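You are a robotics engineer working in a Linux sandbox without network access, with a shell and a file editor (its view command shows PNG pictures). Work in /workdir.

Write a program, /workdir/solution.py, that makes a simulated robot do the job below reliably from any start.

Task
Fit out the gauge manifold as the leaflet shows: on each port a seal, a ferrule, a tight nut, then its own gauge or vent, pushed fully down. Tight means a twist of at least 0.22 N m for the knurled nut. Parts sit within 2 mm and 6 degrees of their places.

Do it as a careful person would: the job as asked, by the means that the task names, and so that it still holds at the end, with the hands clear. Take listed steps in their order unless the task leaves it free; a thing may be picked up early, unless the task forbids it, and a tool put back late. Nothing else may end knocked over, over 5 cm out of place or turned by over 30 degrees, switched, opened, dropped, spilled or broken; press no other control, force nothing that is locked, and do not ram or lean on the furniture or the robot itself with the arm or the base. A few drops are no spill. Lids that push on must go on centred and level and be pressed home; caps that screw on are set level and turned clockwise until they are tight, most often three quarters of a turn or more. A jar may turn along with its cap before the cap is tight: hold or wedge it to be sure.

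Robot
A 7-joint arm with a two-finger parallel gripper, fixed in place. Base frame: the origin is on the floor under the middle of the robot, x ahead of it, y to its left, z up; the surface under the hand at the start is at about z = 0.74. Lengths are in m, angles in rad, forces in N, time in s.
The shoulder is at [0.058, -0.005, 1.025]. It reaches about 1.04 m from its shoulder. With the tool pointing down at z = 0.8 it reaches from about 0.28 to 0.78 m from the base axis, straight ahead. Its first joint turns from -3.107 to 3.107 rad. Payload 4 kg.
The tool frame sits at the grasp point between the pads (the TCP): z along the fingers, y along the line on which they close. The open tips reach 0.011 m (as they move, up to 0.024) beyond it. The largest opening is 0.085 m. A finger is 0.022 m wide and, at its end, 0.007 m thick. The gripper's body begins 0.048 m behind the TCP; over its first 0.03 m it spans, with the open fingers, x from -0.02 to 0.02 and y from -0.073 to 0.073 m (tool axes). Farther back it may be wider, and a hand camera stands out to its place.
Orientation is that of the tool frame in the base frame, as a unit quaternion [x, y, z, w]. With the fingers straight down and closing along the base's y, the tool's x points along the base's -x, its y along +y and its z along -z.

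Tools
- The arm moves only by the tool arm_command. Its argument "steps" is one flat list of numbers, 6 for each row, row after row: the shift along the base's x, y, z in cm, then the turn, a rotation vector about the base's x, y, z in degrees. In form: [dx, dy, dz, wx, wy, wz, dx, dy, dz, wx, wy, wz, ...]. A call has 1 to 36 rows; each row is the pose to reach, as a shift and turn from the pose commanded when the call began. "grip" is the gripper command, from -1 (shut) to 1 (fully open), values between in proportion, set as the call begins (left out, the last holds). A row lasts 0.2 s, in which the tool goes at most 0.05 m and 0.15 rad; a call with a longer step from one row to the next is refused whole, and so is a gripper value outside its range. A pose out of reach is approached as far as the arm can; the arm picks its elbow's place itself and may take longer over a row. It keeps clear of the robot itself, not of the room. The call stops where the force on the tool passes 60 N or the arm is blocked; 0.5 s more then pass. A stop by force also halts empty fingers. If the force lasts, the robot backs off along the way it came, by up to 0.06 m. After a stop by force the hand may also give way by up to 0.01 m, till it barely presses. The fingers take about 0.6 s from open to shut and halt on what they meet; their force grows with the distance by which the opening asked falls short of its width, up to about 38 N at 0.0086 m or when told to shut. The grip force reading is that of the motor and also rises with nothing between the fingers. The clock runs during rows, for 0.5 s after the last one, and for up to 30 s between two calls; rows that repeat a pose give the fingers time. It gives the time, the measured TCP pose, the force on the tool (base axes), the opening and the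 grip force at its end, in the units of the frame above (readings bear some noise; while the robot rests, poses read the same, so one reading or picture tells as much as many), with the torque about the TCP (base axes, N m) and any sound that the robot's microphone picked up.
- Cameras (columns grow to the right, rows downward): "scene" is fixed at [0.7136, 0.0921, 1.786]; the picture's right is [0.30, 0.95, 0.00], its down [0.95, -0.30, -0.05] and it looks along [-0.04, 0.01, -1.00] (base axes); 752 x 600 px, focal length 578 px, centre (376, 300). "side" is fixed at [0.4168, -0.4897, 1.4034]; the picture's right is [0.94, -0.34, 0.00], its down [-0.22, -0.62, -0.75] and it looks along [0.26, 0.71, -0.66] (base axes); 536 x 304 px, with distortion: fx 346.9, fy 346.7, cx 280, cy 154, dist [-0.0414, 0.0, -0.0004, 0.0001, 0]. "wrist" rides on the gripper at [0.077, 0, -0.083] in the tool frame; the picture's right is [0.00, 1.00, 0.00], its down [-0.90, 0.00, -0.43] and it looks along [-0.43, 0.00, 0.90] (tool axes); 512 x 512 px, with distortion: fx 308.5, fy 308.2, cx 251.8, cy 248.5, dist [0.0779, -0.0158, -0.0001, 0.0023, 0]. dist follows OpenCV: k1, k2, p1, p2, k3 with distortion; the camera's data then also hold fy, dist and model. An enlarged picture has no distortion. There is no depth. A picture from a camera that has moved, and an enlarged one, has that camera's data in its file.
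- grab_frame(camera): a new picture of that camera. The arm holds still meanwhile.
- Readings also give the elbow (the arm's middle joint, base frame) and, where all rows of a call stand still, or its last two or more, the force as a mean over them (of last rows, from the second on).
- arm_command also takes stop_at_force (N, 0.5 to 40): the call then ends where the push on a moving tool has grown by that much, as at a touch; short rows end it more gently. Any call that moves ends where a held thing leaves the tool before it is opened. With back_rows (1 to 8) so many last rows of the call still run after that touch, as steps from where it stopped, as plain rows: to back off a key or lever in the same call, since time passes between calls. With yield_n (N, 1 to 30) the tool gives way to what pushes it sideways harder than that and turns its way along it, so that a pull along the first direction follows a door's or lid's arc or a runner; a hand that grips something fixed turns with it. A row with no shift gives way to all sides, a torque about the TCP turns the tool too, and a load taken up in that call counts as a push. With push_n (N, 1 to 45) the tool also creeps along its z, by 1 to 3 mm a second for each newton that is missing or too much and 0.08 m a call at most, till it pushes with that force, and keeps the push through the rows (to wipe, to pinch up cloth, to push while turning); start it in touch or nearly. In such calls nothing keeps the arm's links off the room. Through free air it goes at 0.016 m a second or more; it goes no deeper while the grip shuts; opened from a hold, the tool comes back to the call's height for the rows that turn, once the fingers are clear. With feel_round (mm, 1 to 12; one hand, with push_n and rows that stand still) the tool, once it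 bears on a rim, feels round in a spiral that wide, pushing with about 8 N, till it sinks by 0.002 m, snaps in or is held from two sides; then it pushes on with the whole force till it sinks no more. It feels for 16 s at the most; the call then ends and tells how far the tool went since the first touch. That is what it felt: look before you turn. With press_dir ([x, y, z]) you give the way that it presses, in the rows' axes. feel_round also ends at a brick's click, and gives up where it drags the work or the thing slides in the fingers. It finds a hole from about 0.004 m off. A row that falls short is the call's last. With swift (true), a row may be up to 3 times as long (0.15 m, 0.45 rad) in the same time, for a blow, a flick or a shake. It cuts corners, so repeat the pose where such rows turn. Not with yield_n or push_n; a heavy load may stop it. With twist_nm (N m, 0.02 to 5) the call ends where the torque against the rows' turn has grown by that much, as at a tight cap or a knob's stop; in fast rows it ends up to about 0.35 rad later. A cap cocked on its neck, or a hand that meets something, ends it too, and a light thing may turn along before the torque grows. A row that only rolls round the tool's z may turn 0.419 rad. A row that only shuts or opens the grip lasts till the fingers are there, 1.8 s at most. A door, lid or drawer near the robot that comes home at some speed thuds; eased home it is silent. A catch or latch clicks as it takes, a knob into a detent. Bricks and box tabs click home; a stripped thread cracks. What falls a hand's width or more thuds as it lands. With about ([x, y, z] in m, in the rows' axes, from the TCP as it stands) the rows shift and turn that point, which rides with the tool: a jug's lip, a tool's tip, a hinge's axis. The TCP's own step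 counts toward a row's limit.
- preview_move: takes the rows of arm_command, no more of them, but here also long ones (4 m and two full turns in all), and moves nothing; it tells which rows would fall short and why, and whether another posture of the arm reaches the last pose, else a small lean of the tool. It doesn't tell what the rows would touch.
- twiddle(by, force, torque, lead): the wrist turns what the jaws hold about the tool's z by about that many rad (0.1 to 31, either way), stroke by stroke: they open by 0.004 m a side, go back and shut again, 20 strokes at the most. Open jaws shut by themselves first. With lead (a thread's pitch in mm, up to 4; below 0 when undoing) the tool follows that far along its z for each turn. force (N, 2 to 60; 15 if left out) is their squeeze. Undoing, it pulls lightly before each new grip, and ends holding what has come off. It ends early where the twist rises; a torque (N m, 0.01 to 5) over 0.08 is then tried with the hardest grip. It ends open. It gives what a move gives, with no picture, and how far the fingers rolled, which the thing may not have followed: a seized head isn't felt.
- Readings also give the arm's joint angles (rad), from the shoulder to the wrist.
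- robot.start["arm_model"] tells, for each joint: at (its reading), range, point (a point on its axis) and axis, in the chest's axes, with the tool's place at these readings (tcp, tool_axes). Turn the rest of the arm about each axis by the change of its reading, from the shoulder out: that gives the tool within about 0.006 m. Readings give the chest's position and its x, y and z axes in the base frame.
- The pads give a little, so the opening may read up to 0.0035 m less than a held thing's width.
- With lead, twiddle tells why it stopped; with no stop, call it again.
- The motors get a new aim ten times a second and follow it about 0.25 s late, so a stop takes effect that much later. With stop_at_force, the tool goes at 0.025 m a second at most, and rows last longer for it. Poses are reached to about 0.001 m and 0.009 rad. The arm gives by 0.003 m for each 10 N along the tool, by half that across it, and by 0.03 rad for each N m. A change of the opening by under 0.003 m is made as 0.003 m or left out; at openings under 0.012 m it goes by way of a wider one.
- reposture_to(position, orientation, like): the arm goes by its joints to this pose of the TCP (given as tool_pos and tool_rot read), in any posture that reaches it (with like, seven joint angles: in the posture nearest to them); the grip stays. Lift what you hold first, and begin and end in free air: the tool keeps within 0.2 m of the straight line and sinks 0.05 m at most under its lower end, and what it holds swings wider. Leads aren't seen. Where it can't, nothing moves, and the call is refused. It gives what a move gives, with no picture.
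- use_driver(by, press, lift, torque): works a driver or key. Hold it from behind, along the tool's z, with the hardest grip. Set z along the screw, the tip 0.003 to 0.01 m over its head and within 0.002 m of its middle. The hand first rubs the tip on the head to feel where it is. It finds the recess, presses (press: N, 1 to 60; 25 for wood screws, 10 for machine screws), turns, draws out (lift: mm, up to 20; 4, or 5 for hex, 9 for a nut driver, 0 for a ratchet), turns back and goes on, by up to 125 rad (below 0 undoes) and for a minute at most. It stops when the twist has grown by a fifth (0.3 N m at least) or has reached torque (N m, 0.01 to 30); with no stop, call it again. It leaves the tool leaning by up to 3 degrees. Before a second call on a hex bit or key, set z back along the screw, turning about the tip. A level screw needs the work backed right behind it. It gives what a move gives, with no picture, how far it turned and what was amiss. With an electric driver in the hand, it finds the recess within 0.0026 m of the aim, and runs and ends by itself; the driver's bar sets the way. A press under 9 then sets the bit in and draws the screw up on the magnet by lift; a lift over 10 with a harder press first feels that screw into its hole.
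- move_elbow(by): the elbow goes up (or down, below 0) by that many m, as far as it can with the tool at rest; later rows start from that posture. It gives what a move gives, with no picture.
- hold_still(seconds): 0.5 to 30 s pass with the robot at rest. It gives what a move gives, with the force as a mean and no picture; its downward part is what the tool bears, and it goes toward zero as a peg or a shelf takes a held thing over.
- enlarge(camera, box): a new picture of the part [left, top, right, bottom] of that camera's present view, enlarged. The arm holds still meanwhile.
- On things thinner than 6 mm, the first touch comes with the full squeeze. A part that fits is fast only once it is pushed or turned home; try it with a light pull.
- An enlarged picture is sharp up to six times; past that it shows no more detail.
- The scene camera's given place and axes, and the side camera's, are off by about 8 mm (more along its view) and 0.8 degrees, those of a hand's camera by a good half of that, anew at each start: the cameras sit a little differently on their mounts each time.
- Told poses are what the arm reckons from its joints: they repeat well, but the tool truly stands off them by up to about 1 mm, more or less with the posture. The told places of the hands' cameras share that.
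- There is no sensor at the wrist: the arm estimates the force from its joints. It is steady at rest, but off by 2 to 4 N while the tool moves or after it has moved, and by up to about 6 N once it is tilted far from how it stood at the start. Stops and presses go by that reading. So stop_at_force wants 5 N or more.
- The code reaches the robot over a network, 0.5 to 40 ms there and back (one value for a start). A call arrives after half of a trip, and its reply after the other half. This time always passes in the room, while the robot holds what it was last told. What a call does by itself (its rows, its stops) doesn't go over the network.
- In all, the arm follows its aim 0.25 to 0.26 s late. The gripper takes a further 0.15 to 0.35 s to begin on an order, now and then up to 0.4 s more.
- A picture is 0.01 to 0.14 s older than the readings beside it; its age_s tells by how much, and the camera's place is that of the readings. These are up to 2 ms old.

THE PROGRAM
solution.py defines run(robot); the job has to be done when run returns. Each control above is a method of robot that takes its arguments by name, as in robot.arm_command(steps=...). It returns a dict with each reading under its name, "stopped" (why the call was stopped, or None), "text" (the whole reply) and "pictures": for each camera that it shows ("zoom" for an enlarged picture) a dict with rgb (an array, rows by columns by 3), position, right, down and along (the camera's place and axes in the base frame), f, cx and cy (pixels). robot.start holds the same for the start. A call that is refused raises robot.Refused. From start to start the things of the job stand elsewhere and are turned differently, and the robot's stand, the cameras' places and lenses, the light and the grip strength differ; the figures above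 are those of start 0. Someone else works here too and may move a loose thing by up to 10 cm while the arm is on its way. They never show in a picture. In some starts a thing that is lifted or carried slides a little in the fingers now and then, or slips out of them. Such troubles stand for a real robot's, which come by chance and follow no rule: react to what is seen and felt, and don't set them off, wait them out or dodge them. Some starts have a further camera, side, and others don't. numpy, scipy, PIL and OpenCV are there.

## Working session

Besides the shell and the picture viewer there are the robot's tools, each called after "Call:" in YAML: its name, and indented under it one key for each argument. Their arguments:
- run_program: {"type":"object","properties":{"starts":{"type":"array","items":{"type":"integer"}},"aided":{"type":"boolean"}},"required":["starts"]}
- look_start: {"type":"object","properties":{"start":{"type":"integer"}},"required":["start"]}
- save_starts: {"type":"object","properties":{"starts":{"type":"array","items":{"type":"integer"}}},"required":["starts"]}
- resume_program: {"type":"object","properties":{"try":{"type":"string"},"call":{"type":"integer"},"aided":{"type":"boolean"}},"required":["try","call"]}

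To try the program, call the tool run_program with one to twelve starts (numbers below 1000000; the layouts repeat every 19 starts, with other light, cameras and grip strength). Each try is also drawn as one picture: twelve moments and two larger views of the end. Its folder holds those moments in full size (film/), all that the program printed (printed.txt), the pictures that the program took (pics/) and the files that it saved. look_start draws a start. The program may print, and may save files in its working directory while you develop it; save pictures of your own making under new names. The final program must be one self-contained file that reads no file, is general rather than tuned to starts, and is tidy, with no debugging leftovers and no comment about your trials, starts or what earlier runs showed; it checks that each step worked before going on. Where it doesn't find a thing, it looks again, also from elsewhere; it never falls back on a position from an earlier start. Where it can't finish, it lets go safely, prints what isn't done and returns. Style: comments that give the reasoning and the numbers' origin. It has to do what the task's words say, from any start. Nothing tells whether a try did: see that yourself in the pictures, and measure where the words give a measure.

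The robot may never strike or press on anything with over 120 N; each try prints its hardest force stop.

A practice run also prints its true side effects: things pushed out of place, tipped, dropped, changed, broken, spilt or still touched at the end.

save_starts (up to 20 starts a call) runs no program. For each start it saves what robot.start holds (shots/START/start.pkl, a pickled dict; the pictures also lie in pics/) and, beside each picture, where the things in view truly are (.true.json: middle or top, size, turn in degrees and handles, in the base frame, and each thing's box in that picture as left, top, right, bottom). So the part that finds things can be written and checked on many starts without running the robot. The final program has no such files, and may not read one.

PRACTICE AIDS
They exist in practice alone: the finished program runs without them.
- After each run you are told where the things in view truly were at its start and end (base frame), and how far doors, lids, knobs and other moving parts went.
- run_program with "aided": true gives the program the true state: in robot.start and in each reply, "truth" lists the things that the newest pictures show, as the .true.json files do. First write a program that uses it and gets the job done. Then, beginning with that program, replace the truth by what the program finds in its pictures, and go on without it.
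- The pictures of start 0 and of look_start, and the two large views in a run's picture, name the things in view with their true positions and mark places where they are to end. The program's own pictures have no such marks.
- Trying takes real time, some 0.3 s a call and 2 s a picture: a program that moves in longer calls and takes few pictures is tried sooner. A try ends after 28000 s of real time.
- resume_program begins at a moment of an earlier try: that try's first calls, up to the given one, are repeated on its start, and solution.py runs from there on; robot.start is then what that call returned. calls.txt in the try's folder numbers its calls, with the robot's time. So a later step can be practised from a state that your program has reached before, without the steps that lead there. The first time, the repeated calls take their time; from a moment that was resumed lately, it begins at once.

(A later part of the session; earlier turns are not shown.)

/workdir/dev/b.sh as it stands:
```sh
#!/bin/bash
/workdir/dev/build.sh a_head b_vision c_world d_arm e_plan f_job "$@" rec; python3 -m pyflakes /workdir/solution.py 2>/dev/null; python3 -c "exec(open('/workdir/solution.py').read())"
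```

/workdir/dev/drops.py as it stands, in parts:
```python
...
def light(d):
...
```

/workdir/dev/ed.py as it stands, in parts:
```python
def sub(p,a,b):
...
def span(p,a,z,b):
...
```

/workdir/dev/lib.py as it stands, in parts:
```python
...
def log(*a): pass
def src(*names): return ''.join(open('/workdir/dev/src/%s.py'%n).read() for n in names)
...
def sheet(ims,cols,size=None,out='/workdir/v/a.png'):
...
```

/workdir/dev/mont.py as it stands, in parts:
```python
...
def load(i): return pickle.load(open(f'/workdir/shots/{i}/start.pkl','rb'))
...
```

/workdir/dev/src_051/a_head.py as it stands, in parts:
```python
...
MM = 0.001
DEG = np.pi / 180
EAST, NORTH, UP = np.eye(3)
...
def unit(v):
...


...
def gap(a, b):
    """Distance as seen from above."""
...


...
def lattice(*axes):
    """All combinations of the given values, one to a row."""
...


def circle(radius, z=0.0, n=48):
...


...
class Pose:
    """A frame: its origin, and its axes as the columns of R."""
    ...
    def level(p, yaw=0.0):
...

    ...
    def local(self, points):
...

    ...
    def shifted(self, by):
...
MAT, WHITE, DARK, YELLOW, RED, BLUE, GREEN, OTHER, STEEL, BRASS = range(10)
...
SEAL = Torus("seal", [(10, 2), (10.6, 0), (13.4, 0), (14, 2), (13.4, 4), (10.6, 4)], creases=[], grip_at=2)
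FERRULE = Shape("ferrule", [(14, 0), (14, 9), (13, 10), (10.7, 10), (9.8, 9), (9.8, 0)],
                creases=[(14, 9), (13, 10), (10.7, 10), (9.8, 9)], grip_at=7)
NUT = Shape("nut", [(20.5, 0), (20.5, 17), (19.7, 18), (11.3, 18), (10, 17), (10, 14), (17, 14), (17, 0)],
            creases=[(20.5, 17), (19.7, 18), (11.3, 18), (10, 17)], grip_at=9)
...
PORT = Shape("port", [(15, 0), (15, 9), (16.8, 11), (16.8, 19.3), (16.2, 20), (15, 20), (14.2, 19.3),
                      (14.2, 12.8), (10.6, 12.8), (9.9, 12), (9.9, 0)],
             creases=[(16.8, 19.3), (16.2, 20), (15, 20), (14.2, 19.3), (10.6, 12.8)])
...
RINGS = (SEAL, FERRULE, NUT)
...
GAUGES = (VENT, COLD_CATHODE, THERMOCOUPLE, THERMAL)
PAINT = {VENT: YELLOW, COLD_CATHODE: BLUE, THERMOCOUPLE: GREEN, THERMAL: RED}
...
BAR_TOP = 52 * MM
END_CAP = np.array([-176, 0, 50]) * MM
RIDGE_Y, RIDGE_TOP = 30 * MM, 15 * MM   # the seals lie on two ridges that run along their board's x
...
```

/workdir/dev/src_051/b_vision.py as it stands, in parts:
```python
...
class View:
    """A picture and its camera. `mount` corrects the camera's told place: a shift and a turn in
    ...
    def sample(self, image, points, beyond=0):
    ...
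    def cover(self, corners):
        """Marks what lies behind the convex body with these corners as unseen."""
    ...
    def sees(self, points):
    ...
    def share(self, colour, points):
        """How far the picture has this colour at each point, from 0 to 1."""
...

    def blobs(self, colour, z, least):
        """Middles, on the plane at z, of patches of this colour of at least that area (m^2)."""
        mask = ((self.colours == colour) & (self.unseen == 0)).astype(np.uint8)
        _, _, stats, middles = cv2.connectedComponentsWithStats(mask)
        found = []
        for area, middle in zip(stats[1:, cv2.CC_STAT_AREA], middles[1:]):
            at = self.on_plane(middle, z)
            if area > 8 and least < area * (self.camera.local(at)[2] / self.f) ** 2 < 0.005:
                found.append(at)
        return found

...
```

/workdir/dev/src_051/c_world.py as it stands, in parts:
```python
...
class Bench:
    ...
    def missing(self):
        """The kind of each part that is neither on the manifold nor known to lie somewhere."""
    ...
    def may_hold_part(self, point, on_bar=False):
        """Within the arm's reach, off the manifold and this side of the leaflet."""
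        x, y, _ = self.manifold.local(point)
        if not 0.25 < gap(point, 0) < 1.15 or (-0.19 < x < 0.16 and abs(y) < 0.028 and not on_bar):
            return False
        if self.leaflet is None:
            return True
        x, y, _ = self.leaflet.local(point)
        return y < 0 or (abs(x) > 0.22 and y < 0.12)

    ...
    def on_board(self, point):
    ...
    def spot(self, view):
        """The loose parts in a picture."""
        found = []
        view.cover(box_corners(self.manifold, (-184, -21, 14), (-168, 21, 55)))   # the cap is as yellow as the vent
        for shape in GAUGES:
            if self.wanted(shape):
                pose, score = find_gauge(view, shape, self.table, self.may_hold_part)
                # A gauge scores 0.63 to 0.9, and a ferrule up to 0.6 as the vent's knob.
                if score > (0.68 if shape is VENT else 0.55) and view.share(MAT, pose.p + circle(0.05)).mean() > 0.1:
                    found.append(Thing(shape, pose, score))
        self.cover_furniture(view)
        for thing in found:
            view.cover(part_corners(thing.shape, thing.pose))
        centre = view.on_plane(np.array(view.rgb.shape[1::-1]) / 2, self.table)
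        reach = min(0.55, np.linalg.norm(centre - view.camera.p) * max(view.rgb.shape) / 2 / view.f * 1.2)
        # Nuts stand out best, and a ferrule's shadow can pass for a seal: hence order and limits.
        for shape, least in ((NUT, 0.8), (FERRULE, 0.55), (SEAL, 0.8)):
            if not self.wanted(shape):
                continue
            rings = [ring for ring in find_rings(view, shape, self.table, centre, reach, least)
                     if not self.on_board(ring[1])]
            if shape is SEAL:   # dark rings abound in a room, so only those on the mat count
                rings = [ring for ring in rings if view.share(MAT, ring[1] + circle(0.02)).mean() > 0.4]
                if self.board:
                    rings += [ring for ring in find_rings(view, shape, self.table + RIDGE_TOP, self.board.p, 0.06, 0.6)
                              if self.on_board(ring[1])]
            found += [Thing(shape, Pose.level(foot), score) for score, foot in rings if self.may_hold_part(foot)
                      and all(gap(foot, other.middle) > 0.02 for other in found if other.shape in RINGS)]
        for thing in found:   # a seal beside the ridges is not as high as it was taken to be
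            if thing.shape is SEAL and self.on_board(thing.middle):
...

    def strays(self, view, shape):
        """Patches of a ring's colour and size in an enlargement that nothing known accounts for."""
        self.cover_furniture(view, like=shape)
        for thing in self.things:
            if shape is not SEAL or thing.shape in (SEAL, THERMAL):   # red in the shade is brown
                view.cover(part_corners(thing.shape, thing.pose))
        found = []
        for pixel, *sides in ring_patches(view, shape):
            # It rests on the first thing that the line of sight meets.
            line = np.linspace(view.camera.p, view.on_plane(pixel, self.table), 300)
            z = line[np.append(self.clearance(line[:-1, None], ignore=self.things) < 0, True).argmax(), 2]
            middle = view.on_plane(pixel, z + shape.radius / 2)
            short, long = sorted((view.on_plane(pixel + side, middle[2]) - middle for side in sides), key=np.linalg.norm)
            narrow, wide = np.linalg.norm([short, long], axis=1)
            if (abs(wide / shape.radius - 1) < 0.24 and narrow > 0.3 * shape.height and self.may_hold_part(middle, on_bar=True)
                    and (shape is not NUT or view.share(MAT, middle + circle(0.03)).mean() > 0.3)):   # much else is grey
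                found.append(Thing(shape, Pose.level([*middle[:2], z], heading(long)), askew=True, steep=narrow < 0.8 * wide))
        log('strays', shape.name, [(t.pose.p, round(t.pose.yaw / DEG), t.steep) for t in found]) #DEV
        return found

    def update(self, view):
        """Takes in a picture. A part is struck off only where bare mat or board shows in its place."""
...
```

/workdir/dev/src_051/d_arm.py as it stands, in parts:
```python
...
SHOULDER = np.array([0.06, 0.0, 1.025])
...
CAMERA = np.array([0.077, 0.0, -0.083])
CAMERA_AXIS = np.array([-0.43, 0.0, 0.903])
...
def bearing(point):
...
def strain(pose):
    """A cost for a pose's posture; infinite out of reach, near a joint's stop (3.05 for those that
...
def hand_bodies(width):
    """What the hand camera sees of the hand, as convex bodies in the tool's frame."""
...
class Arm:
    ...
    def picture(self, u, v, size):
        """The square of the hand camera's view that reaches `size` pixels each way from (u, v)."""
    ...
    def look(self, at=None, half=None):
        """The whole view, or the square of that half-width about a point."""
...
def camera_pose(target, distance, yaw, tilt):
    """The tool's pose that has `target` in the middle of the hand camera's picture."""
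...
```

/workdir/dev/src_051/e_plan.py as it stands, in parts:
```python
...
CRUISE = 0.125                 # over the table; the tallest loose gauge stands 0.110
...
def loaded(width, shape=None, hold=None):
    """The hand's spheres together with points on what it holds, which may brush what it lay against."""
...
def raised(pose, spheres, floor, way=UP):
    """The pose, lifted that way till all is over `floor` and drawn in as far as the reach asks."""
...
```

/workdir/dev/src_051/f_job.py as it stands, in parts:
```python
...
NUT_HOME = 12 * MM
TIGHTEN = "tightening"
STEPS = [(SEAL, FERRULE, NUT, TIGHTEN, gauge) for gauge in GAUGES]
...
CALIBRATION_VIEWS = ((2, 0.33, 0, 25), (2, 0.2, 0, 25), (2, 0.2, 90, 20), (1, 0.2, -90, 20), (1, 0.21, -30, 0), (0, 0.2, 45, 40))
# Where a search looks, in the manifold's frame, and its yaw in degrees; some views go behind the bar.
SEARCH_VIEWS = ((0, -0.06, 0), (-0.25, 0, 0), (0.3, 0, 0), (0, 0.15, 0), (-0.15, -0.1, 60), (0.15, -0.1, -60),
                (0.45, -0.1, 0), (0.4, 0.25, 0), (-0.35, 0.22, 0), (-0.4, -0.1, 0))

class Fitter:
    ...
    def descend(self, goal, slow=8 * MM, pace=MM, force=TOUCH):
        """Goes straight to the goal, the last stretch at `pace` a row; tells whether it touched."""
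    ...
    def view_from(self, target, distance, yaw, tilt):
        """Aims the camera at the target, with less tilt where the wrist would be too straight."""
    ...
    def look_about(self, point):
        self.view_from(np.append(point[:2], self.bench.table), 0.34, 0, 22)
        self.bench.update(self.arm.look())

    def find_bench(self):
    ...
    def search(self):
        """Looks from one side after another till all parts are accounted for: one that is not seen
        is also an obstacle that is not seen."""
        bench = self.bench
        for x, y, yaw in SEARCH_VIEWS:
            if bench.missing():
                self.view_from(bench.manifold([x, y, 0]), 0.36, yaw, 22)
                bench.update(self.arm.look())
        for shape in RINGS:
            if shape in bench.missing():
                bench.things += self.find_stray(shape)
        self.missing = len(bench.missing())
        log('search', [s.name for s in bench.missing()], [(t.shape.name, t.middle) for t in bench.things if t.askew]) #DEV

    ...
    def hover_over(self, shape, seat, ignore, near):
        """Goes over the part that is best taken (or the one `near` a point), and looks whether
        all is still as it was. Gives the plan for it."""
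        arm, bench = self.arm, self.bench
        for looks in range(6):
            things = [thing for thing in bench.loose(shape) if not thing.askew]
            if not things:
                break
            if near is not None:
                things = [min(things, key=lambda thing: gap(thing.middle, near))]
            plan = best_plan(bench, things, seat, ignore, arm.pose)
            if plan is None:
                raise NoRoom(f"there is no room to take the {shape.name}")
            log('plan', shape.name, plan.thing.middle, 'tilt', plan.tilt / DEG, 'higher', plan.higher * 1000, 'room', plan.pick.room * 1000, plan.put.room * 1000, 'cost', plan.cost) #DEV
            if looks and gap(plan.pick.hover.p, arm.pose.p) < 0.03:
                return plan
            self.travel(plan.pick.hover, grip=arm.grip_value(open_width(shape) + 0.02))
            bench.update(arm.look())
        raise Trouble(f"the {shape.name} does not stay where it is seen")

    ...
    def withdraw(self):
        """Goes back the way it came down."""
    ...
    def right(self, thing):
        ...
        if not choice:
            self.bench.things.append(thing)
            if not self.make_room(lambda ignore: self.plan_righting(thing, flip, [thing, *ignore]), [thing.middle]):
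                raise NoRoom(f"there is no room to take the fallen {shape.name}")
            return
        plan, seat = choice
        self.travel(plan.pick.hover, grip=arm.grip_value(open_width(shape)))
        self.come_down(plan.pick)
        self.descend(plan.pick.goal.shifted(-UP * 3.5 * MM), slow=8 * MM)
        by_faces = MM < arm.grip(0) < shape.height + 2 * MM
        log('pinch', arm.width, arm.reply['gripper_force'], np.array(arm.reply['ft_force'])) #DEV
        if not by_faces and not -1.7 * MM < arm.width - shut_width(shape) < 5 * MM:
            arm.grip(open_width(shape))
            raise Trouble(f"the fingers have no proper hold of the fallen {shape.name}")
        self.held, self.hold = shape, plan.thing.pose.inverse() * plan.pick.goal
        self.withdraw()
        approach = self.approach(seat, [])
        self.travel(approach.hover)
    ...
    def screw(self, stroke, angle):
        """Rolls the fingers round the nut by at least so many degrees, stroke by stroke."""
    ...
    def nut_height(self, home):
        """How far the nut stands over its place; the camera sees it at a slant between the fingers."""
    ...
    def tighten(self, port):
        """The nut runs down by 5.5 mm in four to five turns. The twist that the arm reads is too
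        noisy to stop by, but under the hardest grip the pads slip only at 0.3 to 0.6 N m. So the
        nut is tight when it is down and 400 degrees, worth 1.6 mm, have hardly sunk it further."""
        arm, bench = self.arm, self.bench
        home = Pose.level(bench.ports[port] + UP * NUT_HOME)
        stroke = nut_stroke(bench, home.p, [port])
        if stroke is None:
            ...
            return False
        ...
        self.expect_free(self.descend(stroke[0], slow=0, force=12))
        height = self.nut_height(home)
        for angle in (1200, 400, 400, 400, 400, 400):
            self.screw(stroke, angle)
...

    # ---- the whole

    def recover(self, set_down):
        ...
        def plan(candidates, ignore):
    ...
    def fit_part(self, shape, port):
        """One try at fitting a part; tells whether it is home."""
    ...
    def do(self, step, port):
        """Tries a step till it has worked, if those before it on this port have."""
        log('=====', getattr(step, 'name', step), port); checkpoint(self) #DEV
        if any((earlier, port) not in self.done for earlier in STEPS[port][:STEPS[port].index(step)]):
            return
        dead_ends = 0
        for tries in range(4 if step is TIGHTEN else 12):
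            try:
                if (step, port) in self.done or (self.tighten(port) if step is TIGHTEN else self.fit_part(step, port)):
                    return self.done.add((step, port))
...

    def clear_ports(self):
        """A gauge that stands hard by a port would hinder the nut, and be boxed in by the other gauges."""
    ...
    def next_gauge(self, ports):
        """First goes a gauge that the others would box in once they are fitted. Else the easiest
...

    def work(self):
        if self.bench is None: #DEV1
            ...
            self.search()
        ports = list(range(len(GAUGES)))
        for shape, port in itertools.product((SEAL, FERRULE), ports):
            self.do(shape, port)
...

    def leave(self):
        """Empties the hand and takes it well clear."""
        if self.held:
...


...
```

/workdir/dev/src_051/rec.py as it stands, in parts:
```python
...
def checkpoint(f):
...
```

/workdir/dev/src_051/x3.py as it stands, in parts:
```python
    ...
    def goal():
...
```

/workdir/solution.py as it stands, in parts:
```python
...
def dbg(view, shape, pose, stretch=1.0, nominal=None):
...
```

View /workdir/v/a.png

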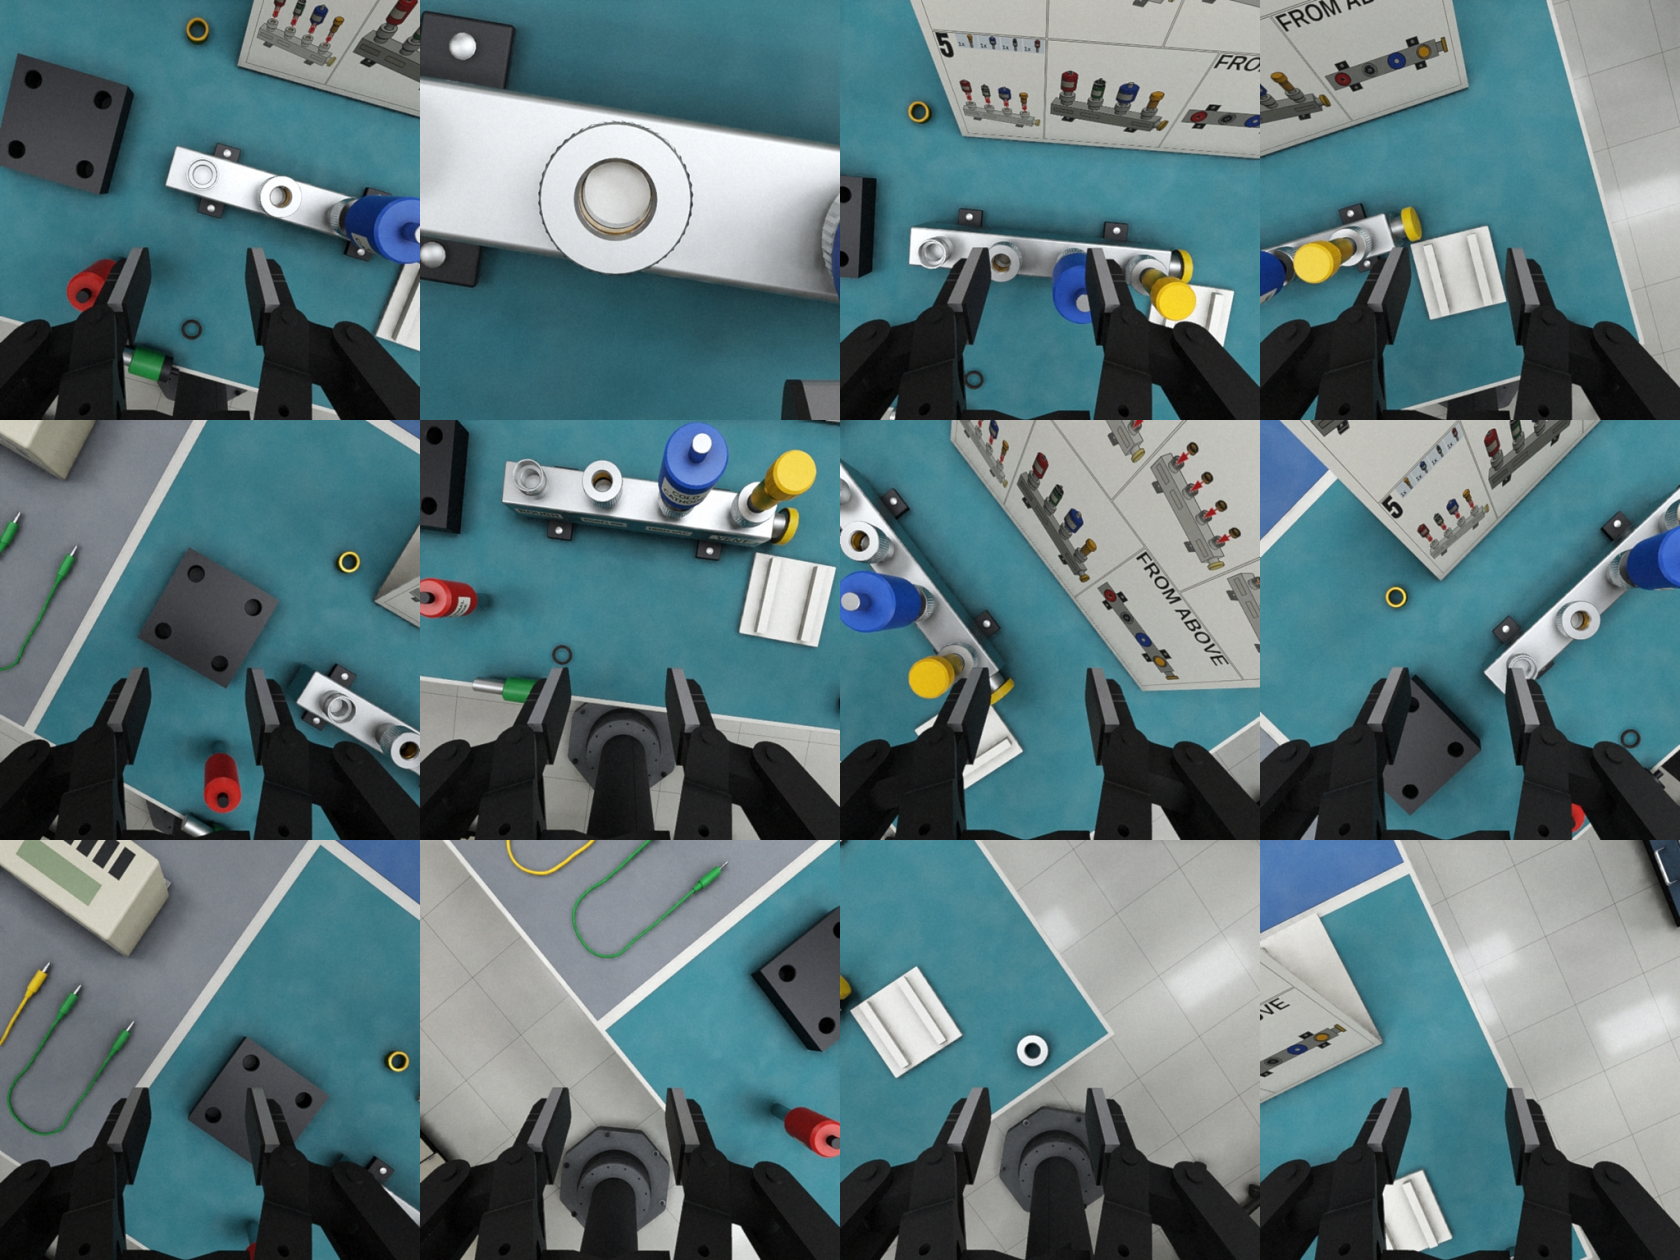

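```bash
cd /workdir; cat > dev/t31.py <<'E'
import sys; sys.path.insert(0,'dev')
from lib import *
from mont import load
exec(src('a_head','b_vision','c_world','d_arm','e_plan','f_job'))
FX=pickle.load(open('dev/fixed.pkl','rb'))
ims=[]
VIEWS=eval(sys.argv[1]) if len(sys.argv)>1 else SEARCH_VIEWS
for i in (14,17,3,0,1,5):
    k=[j for j in (i,i+19,i+38) if j in FX][0]
    m,rack,board,leaf=[Pose.level(*f) for f in FX[k]]
    v=View(load(k)['pictures']['scene'])
    xs,ys=np.arange(-0.6,0.7,0.0025),np.arange(-0.5,0.4,0.0025)
    P=m(lattice(xs,ys,[0])).reshape(len(xs),len(ys),3)
    im=v.sample(v.rgb,P)[:,:,::-1].copy()
    n=np.zeros(P.shape[:2])
    for x,y,yaw in VIEWS:
        t=m([x,y,0]); sph=loaded(0.05)
        poses=[raised(camera_pose(t,0.36,bearing(t)+yaw*DEG,(22-less)*DEG),sph,0.74+CRUISE) for less in range(0,31,5)]
        pose=next((p for p in poses if strain(p)<0.7),None)
        if pose is None: print(i,'no pose',x,y,yaw,strain(poses[0])); pose=poses[0]
        R=pose.R@np.array([[0,1,0],np.cross(CAMERA_AXIS,NORTH),CAMERA_AXIS]).T
        w=View(dict(f=308.5,cx=252,cy=248,rgb=np.zeros((512,512,3),np.uint8),right=R[:,0],down=R[:,1],along=R[:,2],position=pose(CAMERA)),gain=np.ones(3))
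        for b in hand_bodies(0.05): w.cover(pose(b))
        w.unseen[356:]=1
        n+=cv2.erode(w.sees(P).astype(np.uint8),np.ones((21,21),np.uint8))
    im[n==0]=im[n==0]*0.5+(0,0,120); im[n==1]=im[n==1]*0.7+(0,70,70)
    im=np.ascontiguousarray(im.transpose(1,0,2))
    for x in np.arange(-0.6,0.7,0.1): cv2.line(im,(int((x+0.6)*400),0),(int((x+0.6)*400),8),(255,255,255))
    for y in np.arange(-0.5,0.4,0.1): cv2.line(im,(0,int((y+0.5)*400)),(8,int((y+0.5)*400)),(255,255,255))
    ims.append(im); print(i,m.p)
sheet(ims,3)
E
python3 dev/t31.py
```

```text
14 [0.682 0.059 0.74 ]
17 [0.601 0.057 0.74 ]
3 [ 0.513 -0.388  0.74 ]
0 [0.687 0.164 0.74 ]
1 [0.552 0.26  0.74 ]
5 [0.636 0.262 0.74 ]
```

View /workdir/v/a.png

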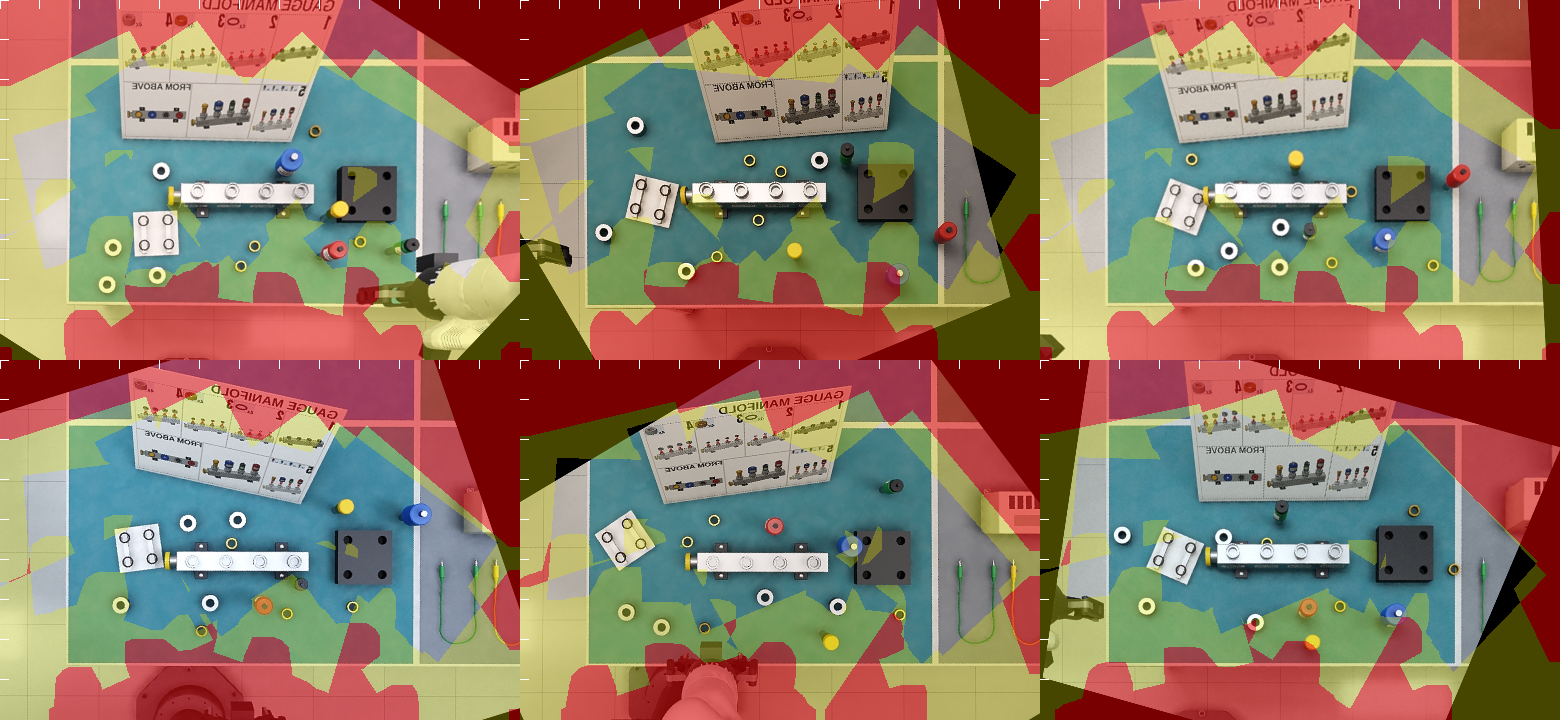

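```bash
cd /workdir; python3 dev/t31.py "((0,-0.06,0),(-0.25,0.03,0),(0.3,0.03,0),(0,0.15,0),(0.2,0.28,0),(-0.2,0.28,0),(-0.15,-0.1,60),(0.15,-0.1,-60),(0.42,-0.1,0),(0.38,0.25,0),(0,0.3,0),(-0.36,0.2,0),(-0.38,-0.1,0))"
```

```text
14 [0.682 0.059 0.74 ]
17 [0.601 0.057 0.74 ]
3 [ 0.513 -0.388  0.74 ]
0 [0.687 0.164 0.74 ]
1 [0.552 0.26  0.74 ]
5 [0.636 0.262 0.74 ]
```

View /workdir/v/a.png

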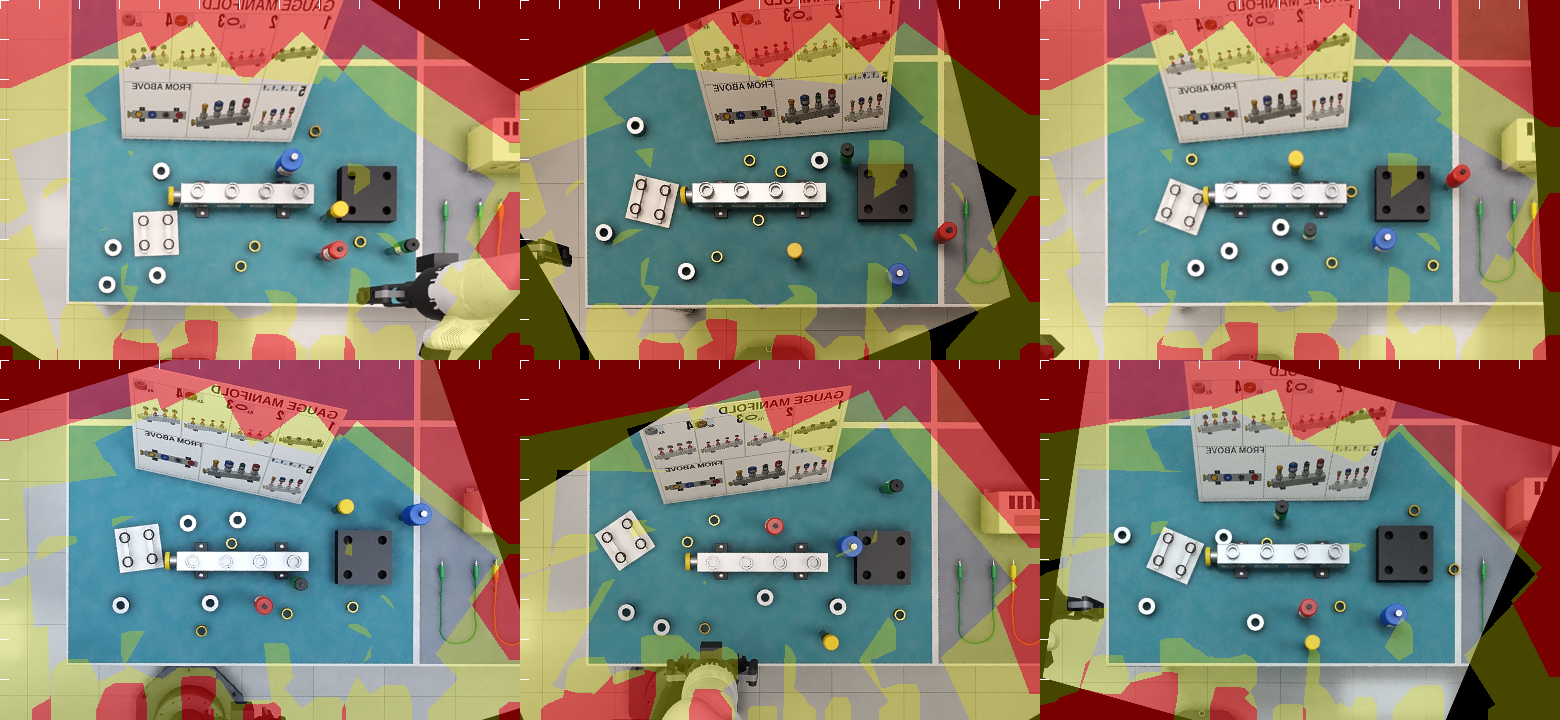

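```bash
cd /workdir; cat > dev/t32.py <<'E'
import sys; sys.path.insert(0,'dev')
from lib import *
from drops import light
import re
exec(src('a_head'))
moves=[]; ext=[]
for d in sorted(glob.glob('runs/0[345]*')):
    run=d[5:]
    try:
        line=[l for l in open(d+'/log.txt') if '] cal ' in l][0]; R=light(run)
    except Exception as e: continue
    x=np.array([float(a) for a in re.findall(r'\[([^\]]*)\]',line)[1].split()])/1000
    m=Pose.level(x[6:9],x[9]); seen=[]
    for i,(n,kw,o) in enumerate(R):
        for t in o.get('truth') or []:
            if 'foot_top_z' not in t or t['foot_top_z'][0]>0.76 or o.get('tool_pos') is None and i: continue
            c=m.local(np.array(t['centre']))
            if not any(nm==t['name'] and gap(c,p)<0.01 for nm,p in seen):
                seen.append((t['name'],c)); ext.append((c[0],c[1],run,i,t['name'],t['tilt']))
ext.sort()
print(len(ext)); 
for e in ext[:6]+ext[-22:]: print('%.3f %.3f'%e[:2],*e[2:])
ext.sort(key=lambda e:e[1])
for e in ext[:6]+ext[-8:]: print('%.3f %.3f'%e[:2],*e[2:])
E
python3 dev/t32.py
```

```text
1591
-5.066 1.222 035_start39 126 knurled nut 90
-4.960 1.233 035_start39 128 knurled nut 180
-3.645 0.877 035_start39 124 knurled nut 90
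-2.321 0.558 035_start39 123 knurled nut 90
-0.619 0.044 035_start39 122 knurled nut 85
-0.449 -0.034 038_start58 191 rubber seal 0
0.431 0.199 036_start56 1600 vent fitting 84
0.433 0.031 031_start26 0 vent fitting 0
0.433 0.032 038_start64 0 vent fitting 0
0.434 0.031 036_start45 0 vent fitting 0
0.434 1.128 035_start30 129 brass ferrule 90
0.435 -0.056 031_start21 0 thermal gauge 0
0.436 -0.057 034_start40 0 thermal gauge 0
0.437 -0.032 039_start94 0 thermocouple gauge 0
0.437 -0.032 041_start94 0 thermocouple gauge 0
0.437 -0.032 034_start37 0 thermocouple gauge 0
0.437 -0.032 036_start56 0 thermocouple gauge 0
0.437 -0.056 041_start59 0 thermal gauge 0
0.437 -0.055 039_start59 0 thermal gauge 0
0.437 -0.055 051_start116 0 thermal gauge 0
0.437 -0.055 038_start59 0 thermal gauge 0
0.437 -0.055 036_start59 0 thermal gauge 0
0.439 -0.032 051_start113 0 thermocouple gauge 0
0.439 -0.031 038_start75 0 thermocouple gauge 0
0.465 1.182 035_start30 131 brass ferrule 90
0.578 1.046 035_start39 98 knurled nut 90
0.742 1.177 035_start39 100 knurled nut 90
1.350 0.668 036_start50 988 brass ferrule 180
0.190 -0.233 038_start71 149 brass ferrule 0
0.266 -0.200 034_start30 0 vent fitting 0
0.266 -0.200 035_start30 0 vent fitting 0
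0.266 -0.200 039_start68 0 vent fitting 0
0.268 -0.200 036_start49 0 vent fitting 0
0.315 -0.198 036_start44 0 cold cathode gauge 0
0.020 0.940 035_start30 51 rubber seal 82
0.578 1.046 035_start39 98 knurled nut 90
0.434 1.128 035_start30 129 brass ferrule 90
0.742 1.177 035_start39 100 knurled nut 90
0.465 1.182 035_start30 131 brass ferrule 90
-5.066 1.222 035_start39 126 knurled nut 90
-4.960 1.233 035_start39 128 knurled nut 180
-0.304 1.853 035_start30 52 rubber seal 95
```

```bash
cd /workdir; cat dev/ed.py; cat > dev/e10.py <<'E'
import sys; sys.path.insert(0,'dev')
from ed import *
# mat test for everything
sub('b_vision','''    def blobs(self, colour, z, least):''','''    def amid_mat(self, point):
        """The parts lie on the mat. Beyond it stand other things, which may look like them."""
        return self.share(MAT, point + circle(0.05)).mean() > 0.1

    def blobs(self, colour, z, least):''')
sub('c_world','''and view.share(MAT, pose.p + circle(0.05)).mean() > 0.1:''','''and view.amid_mat(pose.p):''')
sub('c_world','''                     if not self.on_board(ring[1])]
            if shape is SEAL:   # dark rings abound in a room, so only those on the mat count''','''                     if not self.on_board(ring[1]) and view.amid_mat(ring[1])]
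            if shape is SEAL:   # holes and shadows are dark rings too, so it has to lie on bare mat''')
sub('c_world','''            if (abs(wide / shape.radius - 1) < 0.24 and narrow > 0.3 * shape.height and self.may_hold_part(middle, on_bar=True)
''','''            if (abs(wide / shape.radius - 1) < 0.24 and narrow > 0.3 * shape.height and self.may_hold_part(middle, on_bar=True)
''')
sub('c_world','''    def strays(self, view, shape):''','''    def glimpses(self, view):
        """Where the paint of a missing gauge shows in a picture that has been taken in."""
        return [point for shape in GAUGES if shape in self.missing()
                for point in view.blobs(PAINT[shape], self.table + shape.radius, 150e-6)
                if self.may_hold_part(point) and view.amid_mat(point) and all(gap(point, t.middle) > 0.02 for t in self.things)]

    def strays(self, view, shape):''')
sub('c_world','''        """Within the arm's reach, off the manifold and this side of the leaflet."""
        x, y, _ = self.manifold.local(point)
        if not 0.25 < gap(point, 0) < 1.15 or (''','''        """On or hard by the mat, off the manifold and this side of the leaflet."""
        x, y, _ = self.manifold.local(point)
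        if abs(x) > MAT_END + 0.05 or not -0.35 < y < MAT_FRONT + 0.03 or (''')
sub('a_head','''END_CAP = np''','''MAT_END, MAT_FRONT = 0.44, 0.26   # the mat, which lies under it, reaches this far along x and y
END_CAP = np''')
sub('f_job','''SEARCH_VIEWS = ((0, -0.06, 0), (-0.25, 0, 0), (0.3, 0, 0), (0, 0.15, 0), (-0.15, -0.1, 60), (0.15, -0.1, -60),
                (0.45, -0.1, 0), (0.4, 0.25, 0), (-0.35, 0.22, 0), (-0.4, -0.1, 0))''',
'''SEARCH_VIEWS = ((0, -0.06, 0), (-0.25, 0.03, 0), (0.3, 0.03, 0), (0, 0.15, 0), (0.2, 0.28, 0), (-0.2, 0.28, 0),
                (-0.15, -0.1, 60), (0.15, -0.1, -60), (0.42, -0.1, 0), (0.38, 0.25, 0), (0, 0.3, 0),
                (-0.36, 0.2, 0), (-0.38, -0.1, 0))''')
sub('f_job','''# Where a search looks, in the manifold's frame, and its yaw in degrees; some views go behind the bar.''',
'''# Where a search looks, in the manifold's frame, and its yaw in degrees: each bit of mat shows twice.''')
sub('f_job','''        self.view_from(np.append(point[:2], self.bench.table), 0.34, 0, 22)
        self.bench.update(self.arm.look())
''','''        """Aims a little short of the point, since the fingers hide the near part of the picture."""
        short = point - 0.04 * unit((point - SHOULDER) * [1, 1, 0])
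        self.view_from(np.append(short[:2], self.bench.table), 0.34, 0, 22)
        self.bench.update(self.arm.look())
''')
sub('f_job','''                self.view_from(bench.manifold([x, y, 0]), 0.36, yaw, 22)
                bench.update(self.arm.look())
        for shape in RINGS:''','''                self.view_from(bench.manifold([x, y, 0]), 0.36, yaw, 22)
                view = self.arm.look()
                bench.update(view)
                for point in bench.glimpses(view)[:1]:
                    log('glimpse', point) #DEV
                    self.look_about(point)
        for shape in RINGS:''')
sub('f_job','''        self.descend(plan.pick.goal.shifted(-UP * 3.5 * MM), slow=8 * MM)
''','''        # The tips feel for what it lies on; but open, they would pass a port's rim and shut on the port.
        on_port = gap(thing.middle, np.array(self.bench.ports)).min() < PORT.radius
        self.descend(plan.pick.goal.shifted(-UP * (0 if on_port else 3.5 * MM)), slow=8 * MM)
''')
span('f_job','''        """The nut runs down by 5.5''','''        arm, bench = self.arm, self.bench
        home = Pose.level(bench.ports[port] + UP * NUT_HOME)''','''        """The nut runs down by 4.5 mm in four turns. The twist that the arm reads is too noisy to
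        stop by, but under the hardest grip the pads slip only at 0.3 to 0.6 N m. So the nut is
        tight when it is down and 400 degrees more, worth 1.5 mm, have hardly sunk it."""
''')
span('f_job','''        height = self.nut_height(home)
        for angle in (1200''','''
    # ---- the whole''','''        heights = [self.nut_height(home)]
        for angle in (1600, 400, 400, 400, 400):
            self.screw(stroke, angle)
            heights.append(self.nut_height(home))
            stalled = heights[-2] - heights[-1] < 0.6 * MM
            if stalled:
                break
        self.withdraw()
        log('tight', stalled and (heights[-1] < 3 * MM or heights[0] - heights[-1] > 3 * MM)) #DEV
        # The arm's own error can put all heights out by 2 mm.
        return stalled and (heights[-1] < 3 * MM or heights[0] - heights[-1] > 3 * MM)
''')
span('f_job','''        ports = list(range(len(GAUGES)))
        for shape, port in''','''
    def leave(self):''','''        for _ in range(2):   # a step that has failed may work once others have cleared the way
            self.fit_out()
''')
sub('f_job','''    def work(self):''','''    def fit_out(self):
        ports = list(range(len(GAUGES)))
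        for shape, port in itertools.product((SEAL, FERRULE), ports):
            self.do(shape, port)
        self.clear_ports()
        for port, step in itertools.product(ports, (NUT, TIGHTEN)):
            self.do(step, port)
        while ports:
            port = self.next_gauge(ports)
            ports.remove(port)
            self.do(GAUGES[port], port)

    def work(self):''')
sub('f_job','''        log('=====', getattr(step, 'name', step), port); checkpoint(self) #DEV
        if any((earlier, port) not in self.done for earlier in STEPS[port][:STEPS[port].index(step)]):
            return
''','''        earlier = STEPS[port][:STEPS[port].index(step)]
        if (step, port) in self.done or any((other, port) not in self.done for other in earlier):
            return
        log('=====', getattr(step, 'name', step), port); checkpoint(self) #DEV
''')
sub('f_job','''if (step, port) in self.done or (self.tighten(port) if step is TIGHTEN else self.fit_part(step, port)):''','''if self.tighten(port) if step is TIGHTEN else self.fit_part(step, port):''')
E
python3 dev/e10.py && dev/b.sh; grep -n "def tighten" -A32 dev/src/f_job.py; grep -n "def work" -A14 dev/src/f_job.py; ls runs/051_start109/state_0*
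```

```text
def sub(p,a,b):
    p='/workdir/dev/src/'+p+'.py'; s=open(p).read(); assert s.count(a)==1,(p,a,s.count(a)); open(p,'w').write(s.replace(a,b))
def span(p,a,z,b):
    p='/workdir/dev/src/'+p+'.py'; s=open(p).read(); assert s.count(a)==1,(p,a,s.count(a)); i=s.index(a); j=s.index(z,i) if z else len(s); open(p,'w').write(s[:i]+b+s[j:])
567:    def tighten(self, port):
568-        """The nut runs down by 4.5 mm in four turns. The twist that the arm reads is too noisy to
569-        stop by, but under the hardest grip the pads slip only at 0.3 to 0.6 N m. So the nut is
570-        tight when it is down and 400 degrees more, worth 1.5 mm, have hardly sunk it."""
571-        arm, bench = self.arm, self.bench
572-        home = Pose.level(bench.ports[port] + UP * NUT_HOME)
573-        stroke = nut_stroke(bench, home.p, [port])
574-        if stroke is None:
575-            self.make_room(lambda ignore: nut_stroke(bench, home.p, [port, *ignore]), [home.p])
576-            return False
577-        above = stroke[0].shifted(UP * straight_rise(NUT))
578-        hover = raised(above, self.spheres(), bench.table + CRUISE + 0.01)
579-        self.travel(hover, grip=arm.grip_value(open_width(NUT)))
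580-        self.come_down(Approach(0, hover, above, stroke[0]))
581-        self.expect_free(self.descend(stroke[0], slow=0, force=12))
582-        heights = [self.nut_height(home)]
583-        for angle in (1600, 400, 400, 400, 400):
584-            self.screw(stroke, angle)
585-            heights.append(self.nut_height(home))
586-            stalled = heights[-2] - heights[-1] < 0.6 * MM
587-            if stalled:
588-                break
589-        self.withdraw()
590-        log('tight', stalled and (heights[-1] < 3 * MM or heights[0] - heights[-1] > 3 * MM)) #DEV
591-        # The arm's own error can put all heights out by 2 mm.
592-        return stalled and (heights[-1] < 3 * MM or heights[0] - heights[-1] > 3 * MM)
593-
594-    # ---- the whole
595-
596-    def recover(self, set_down):
597-        """After trouble: gets clear, and looks what has become of things round about."""
598-        arm = self.arm
599-        if self.held and not self.holding():
712:    def work(self):
713-        if self.bench is None: #DEV1
714-            self.find_bench()
715-            if not any(self.calibrate() for _ in range(3)):
716-                raise Trouble("the ports are not seen clearly")
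717-            self.survey()
718-            self.search()
719-        for _ in range(2):   # a step that has failed may work once others have cleared the way
720-            self.fit_out()
721-
722-    def leave(self):
723-        """Empties the hand and takes it well clear."""
724-        if self.held:
725-            self.recover(set_down=True)
726-        if self.bench:
runs/051_start109/state_0049.txt
runs/051_start109/state_0066.txt
runs/051_start109/state_0083.txt
runs/051_start109/state_0100.txt
runs/051_start109/state_0247.txt
runs/051_start109/state_0330.txt
runs/051_start109/state_0347.txt
runs/051_start109/state_0364.txt
runs/051_start109/state_0381.txt
runs/051_start109/state_0416.txt
runs/051_start109/state_0433.txt
runs/051_start109/state_0468.txt
runs/051_start109/state_0485.txt
runs/051_start109/state_0520.txt
runs/051_start109/state_0540.txt
runs/051_start109/state_0560.txt
```

```bash
cd /workdir; cat dev/src/x14.py dev/src/x13.py dev/src/x11.py; dev/r.sh runs/051_start109/state_0100.txt x14; tail -3 solution.py | cut -c1-200
```

```text
def _work(self):
    port = min(p for p in range(4) if (SEAL, p) not in self.done)
    b = self.bench
    b.things = [t for t in b.things if t.shape is not SEAL]; b.fitted[port].append(SEAL)
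    self.look_about(b.board.p); self.missing = 9
    self.do(SEAL, port)
Fitter.work = _work

def _work(self):
    if self.bench is None:
        self.find_bench(); self.calibrate(); self.survey(); self.search()
    for port in range(4): self.do(SEAL, port)
Fitter.work = _work
_take = Fitter.take
def _dropping_take(f, shape, seat, ignore=(), near=None):
    rng = f.__dict__.setdefault('rng', np.random.default_rng(int(f.robot.start['pictures']['scene']['rgb'].sum())))
    count = f.__dict__.setdefault('dropped', {})
    _take(f, shape, seat, ignore, near)
    key = shape if shape in RINGS else 'gauge'
    if ignore and count.get(key, 0) < (2 if shape in RINGS else 1) and rng.random() < (0.5 if shape in RINGS else 0.2):
        count[key] = count.get(key, 0) + 1
        arm = f.arm; share = rng.choice([0, 0.3, 0.6, 0.85]) if shape in RINGS else 0
        if share: f.travel(between(arm.pose, f.approach(seat, ignore).hover, share))
        if shape in GAUGES: arm.move(arm.pose.shifted(-UP * 0.05))
        log('TEST DROP', shape.name, share, arm.pose.p)
        arm.grip(open_width(shape) + 0.01); f.robot.hold_still(seconds=1); arm.grip(max(0, shut_width(shape) - 9 * MM))
        raise Trouble('test drop')
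Fitter.take = _dropping_take
    f.done = {(N.get(s, TIGHTEN), p) for s, p in STATE['done']}; b.spots = np.array(STATE.get('spots', b.spots))
    return f
STATE = {'mount': [0.005943663026033867, -0.005469823183239839, -0.00417934009234323, -0.007894469710923259, -0.006303569250749738, -0.0034715985293508394], 'gain': [1.1147540983606556, 1.083333333333
```

Call:
resume_program:
  try: "051_start109"
  call: 115
  aided: true

```text
start 109: the program ran to its end; ended at 272 s after 41 calls; force stops 0; side effects: none; picture: runs/052_start109/film.png
truly, at the start (base frame, m): rubber seal middle [0.627, -0.187, 0.757], turned -93.0 degrees; brass ferrule middle [0.568, 0.089, 0.745], turned 124.0 degrees; thermal gauge middle [0.545, 0.254, 0.794], turned -43.0 degrees; rubber seal middle [0.63, -0.127, 0.757], turned -93.0 degrees; brass ferrule middle [0.519, 0.056, 0.745], turned 5.0 degrees; thermocouple gauge middle [0.558, 0.423, 0.793], turned -57.0 degrees; rubber seal middle [0.567, -0.184, 0.757], turned -93.0 degrees; brass ferrule middle [0.581, 0.349, 0.745], turned -104.0 degrees; cold cathode gauge middle [0.749, 0.149, 0.795], turned -83.0 degrees; rubber seal middle [0.57, -0.124, 0.757], turned -93.0 degrees; brass ferrule middle [0.854, 0.237, 0.745], turned -164.0 degrees; vent fitting middle [0.639, 0.261, 0.786], turned 131.0 degrees; knurled nut middle [0.493, -0.151, 0.749], turned 15.0 degrees; knurled nut middle [0.47, -0.275, 0.749], turned 122.0 degrees; knurled nut middle [0.75, -0.144, 0.749], turned 36.0 degrees; knurled nut middle [0.561, -0.261, 0.749], turned -123.0 degrees
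truly, at the end (base frame, m): rubber seal middle [0.685, 0.179, 0.811], turned 159.0 degrees; brass ferrule middle [0.568, 0.089, 0.745], turned 124.0 degrees; thermal gauge middle [0.545, 0.254, 0.794], turned -43.0 degrees; rubber seal middle [0.685, 0.02, 0.811], turned -93.0 degrees; brass ferrule middle [0.519, 0.056, 0.745], turned 5.0 degrees; thermocouple gauge middle [0.558, 0.423, 0.793], turned -57.0 degrees; rubber seal middle [0.685, -0.06, 0.811], turned -101.0 degrees; brass ferrule middle [0.581, 0.349, 0.745], turned -104.0 degrees; cold cathode gauge middle [0.749, 0.149, 0.795], turned -83.0 degrees; rubber seal middle [0.685, 0.1, 0.811], turned -91.0 degrees; brass ferrule middle [0.854, 0.237, 0.745], turned -164.0 degrees; vent fitting middle [0.639, 0.261, 0.786], turned 131.0 degrees; knurled nut middle [0.493, -0.151, 0.749], turned 15.0 degrees; knurled nut middle [0.47, -0.275, 0.749], turned 122.0 degrees; knurled nut middle [0.75, -0.144, 0.749], turned 36.0 degrees; knurled nut middle [0.561, -0.261, 0.749], turned -123.0 degrees
Not done on port 1 from the end cap: ferrule, nut, tightening, vent fitting
Not done on port 2 from the end cap: ferrule, nut, tightening, cold cathode gauge
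Not done on port 3 from the end cap: ferrule, nut, tightening, thermocouple gauge
Not done on port 4 from the end cap: ferrule, nut, tightening, thermal gauge
calls 40 wall 89
```

```bash
cd /workdir; cat dev/build.sh; cat > dev/final.py <<'E'
"""Builds the final solution.py: no recorder, no #DEV lines."""
import re,sys
text=''.join(open(f'/workdir/dev/src/{n}.py').read() for n in 'a_head b_vision c_world d_arm e_plan f_job'.split())
out=[]; depth=None
for line in text.split('\n'):
    if line.endswith('#DEV1'): depth=len(line)-len(line.lstrip()); continue
    if line.endswith('#DEV'): continue
    if depth is not None:
        if len(line)-len(line.lstrip())>depth: line=line[4:]
        else: depth=None
    out.append(line)
text='\n'.join(out).rstrip()+'\n'
text=re.sub(r'\n{2,}(# -{20,})',r'\n\n\n\1',text)
assert 'DEV' not in text and 'log(' not in text and 'dbg(' not in text
dest=sys.argv[1] if len(sys.argv)>1 else '/workdir/solution.py'
open(dest,'w').write(text); exec(text,{}); print(dest,text.count('\n'),'lines; longest',max(map(len,text.split('\n'))))
E
python3 dev/final.py /tmp/final.py; python3 -m pyflakes /tmp/final.py; dev/b.sh; cp -r dev/src dev/src_053
```

```text
#!/bin/bash
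cd /workdir/dev/src; cat $(for n in "$@"; do echo $n.py; done) > ../../solution.py
/tmp/final.py 1904 lines; longest 136
python3.13: No module named pyflakes
```

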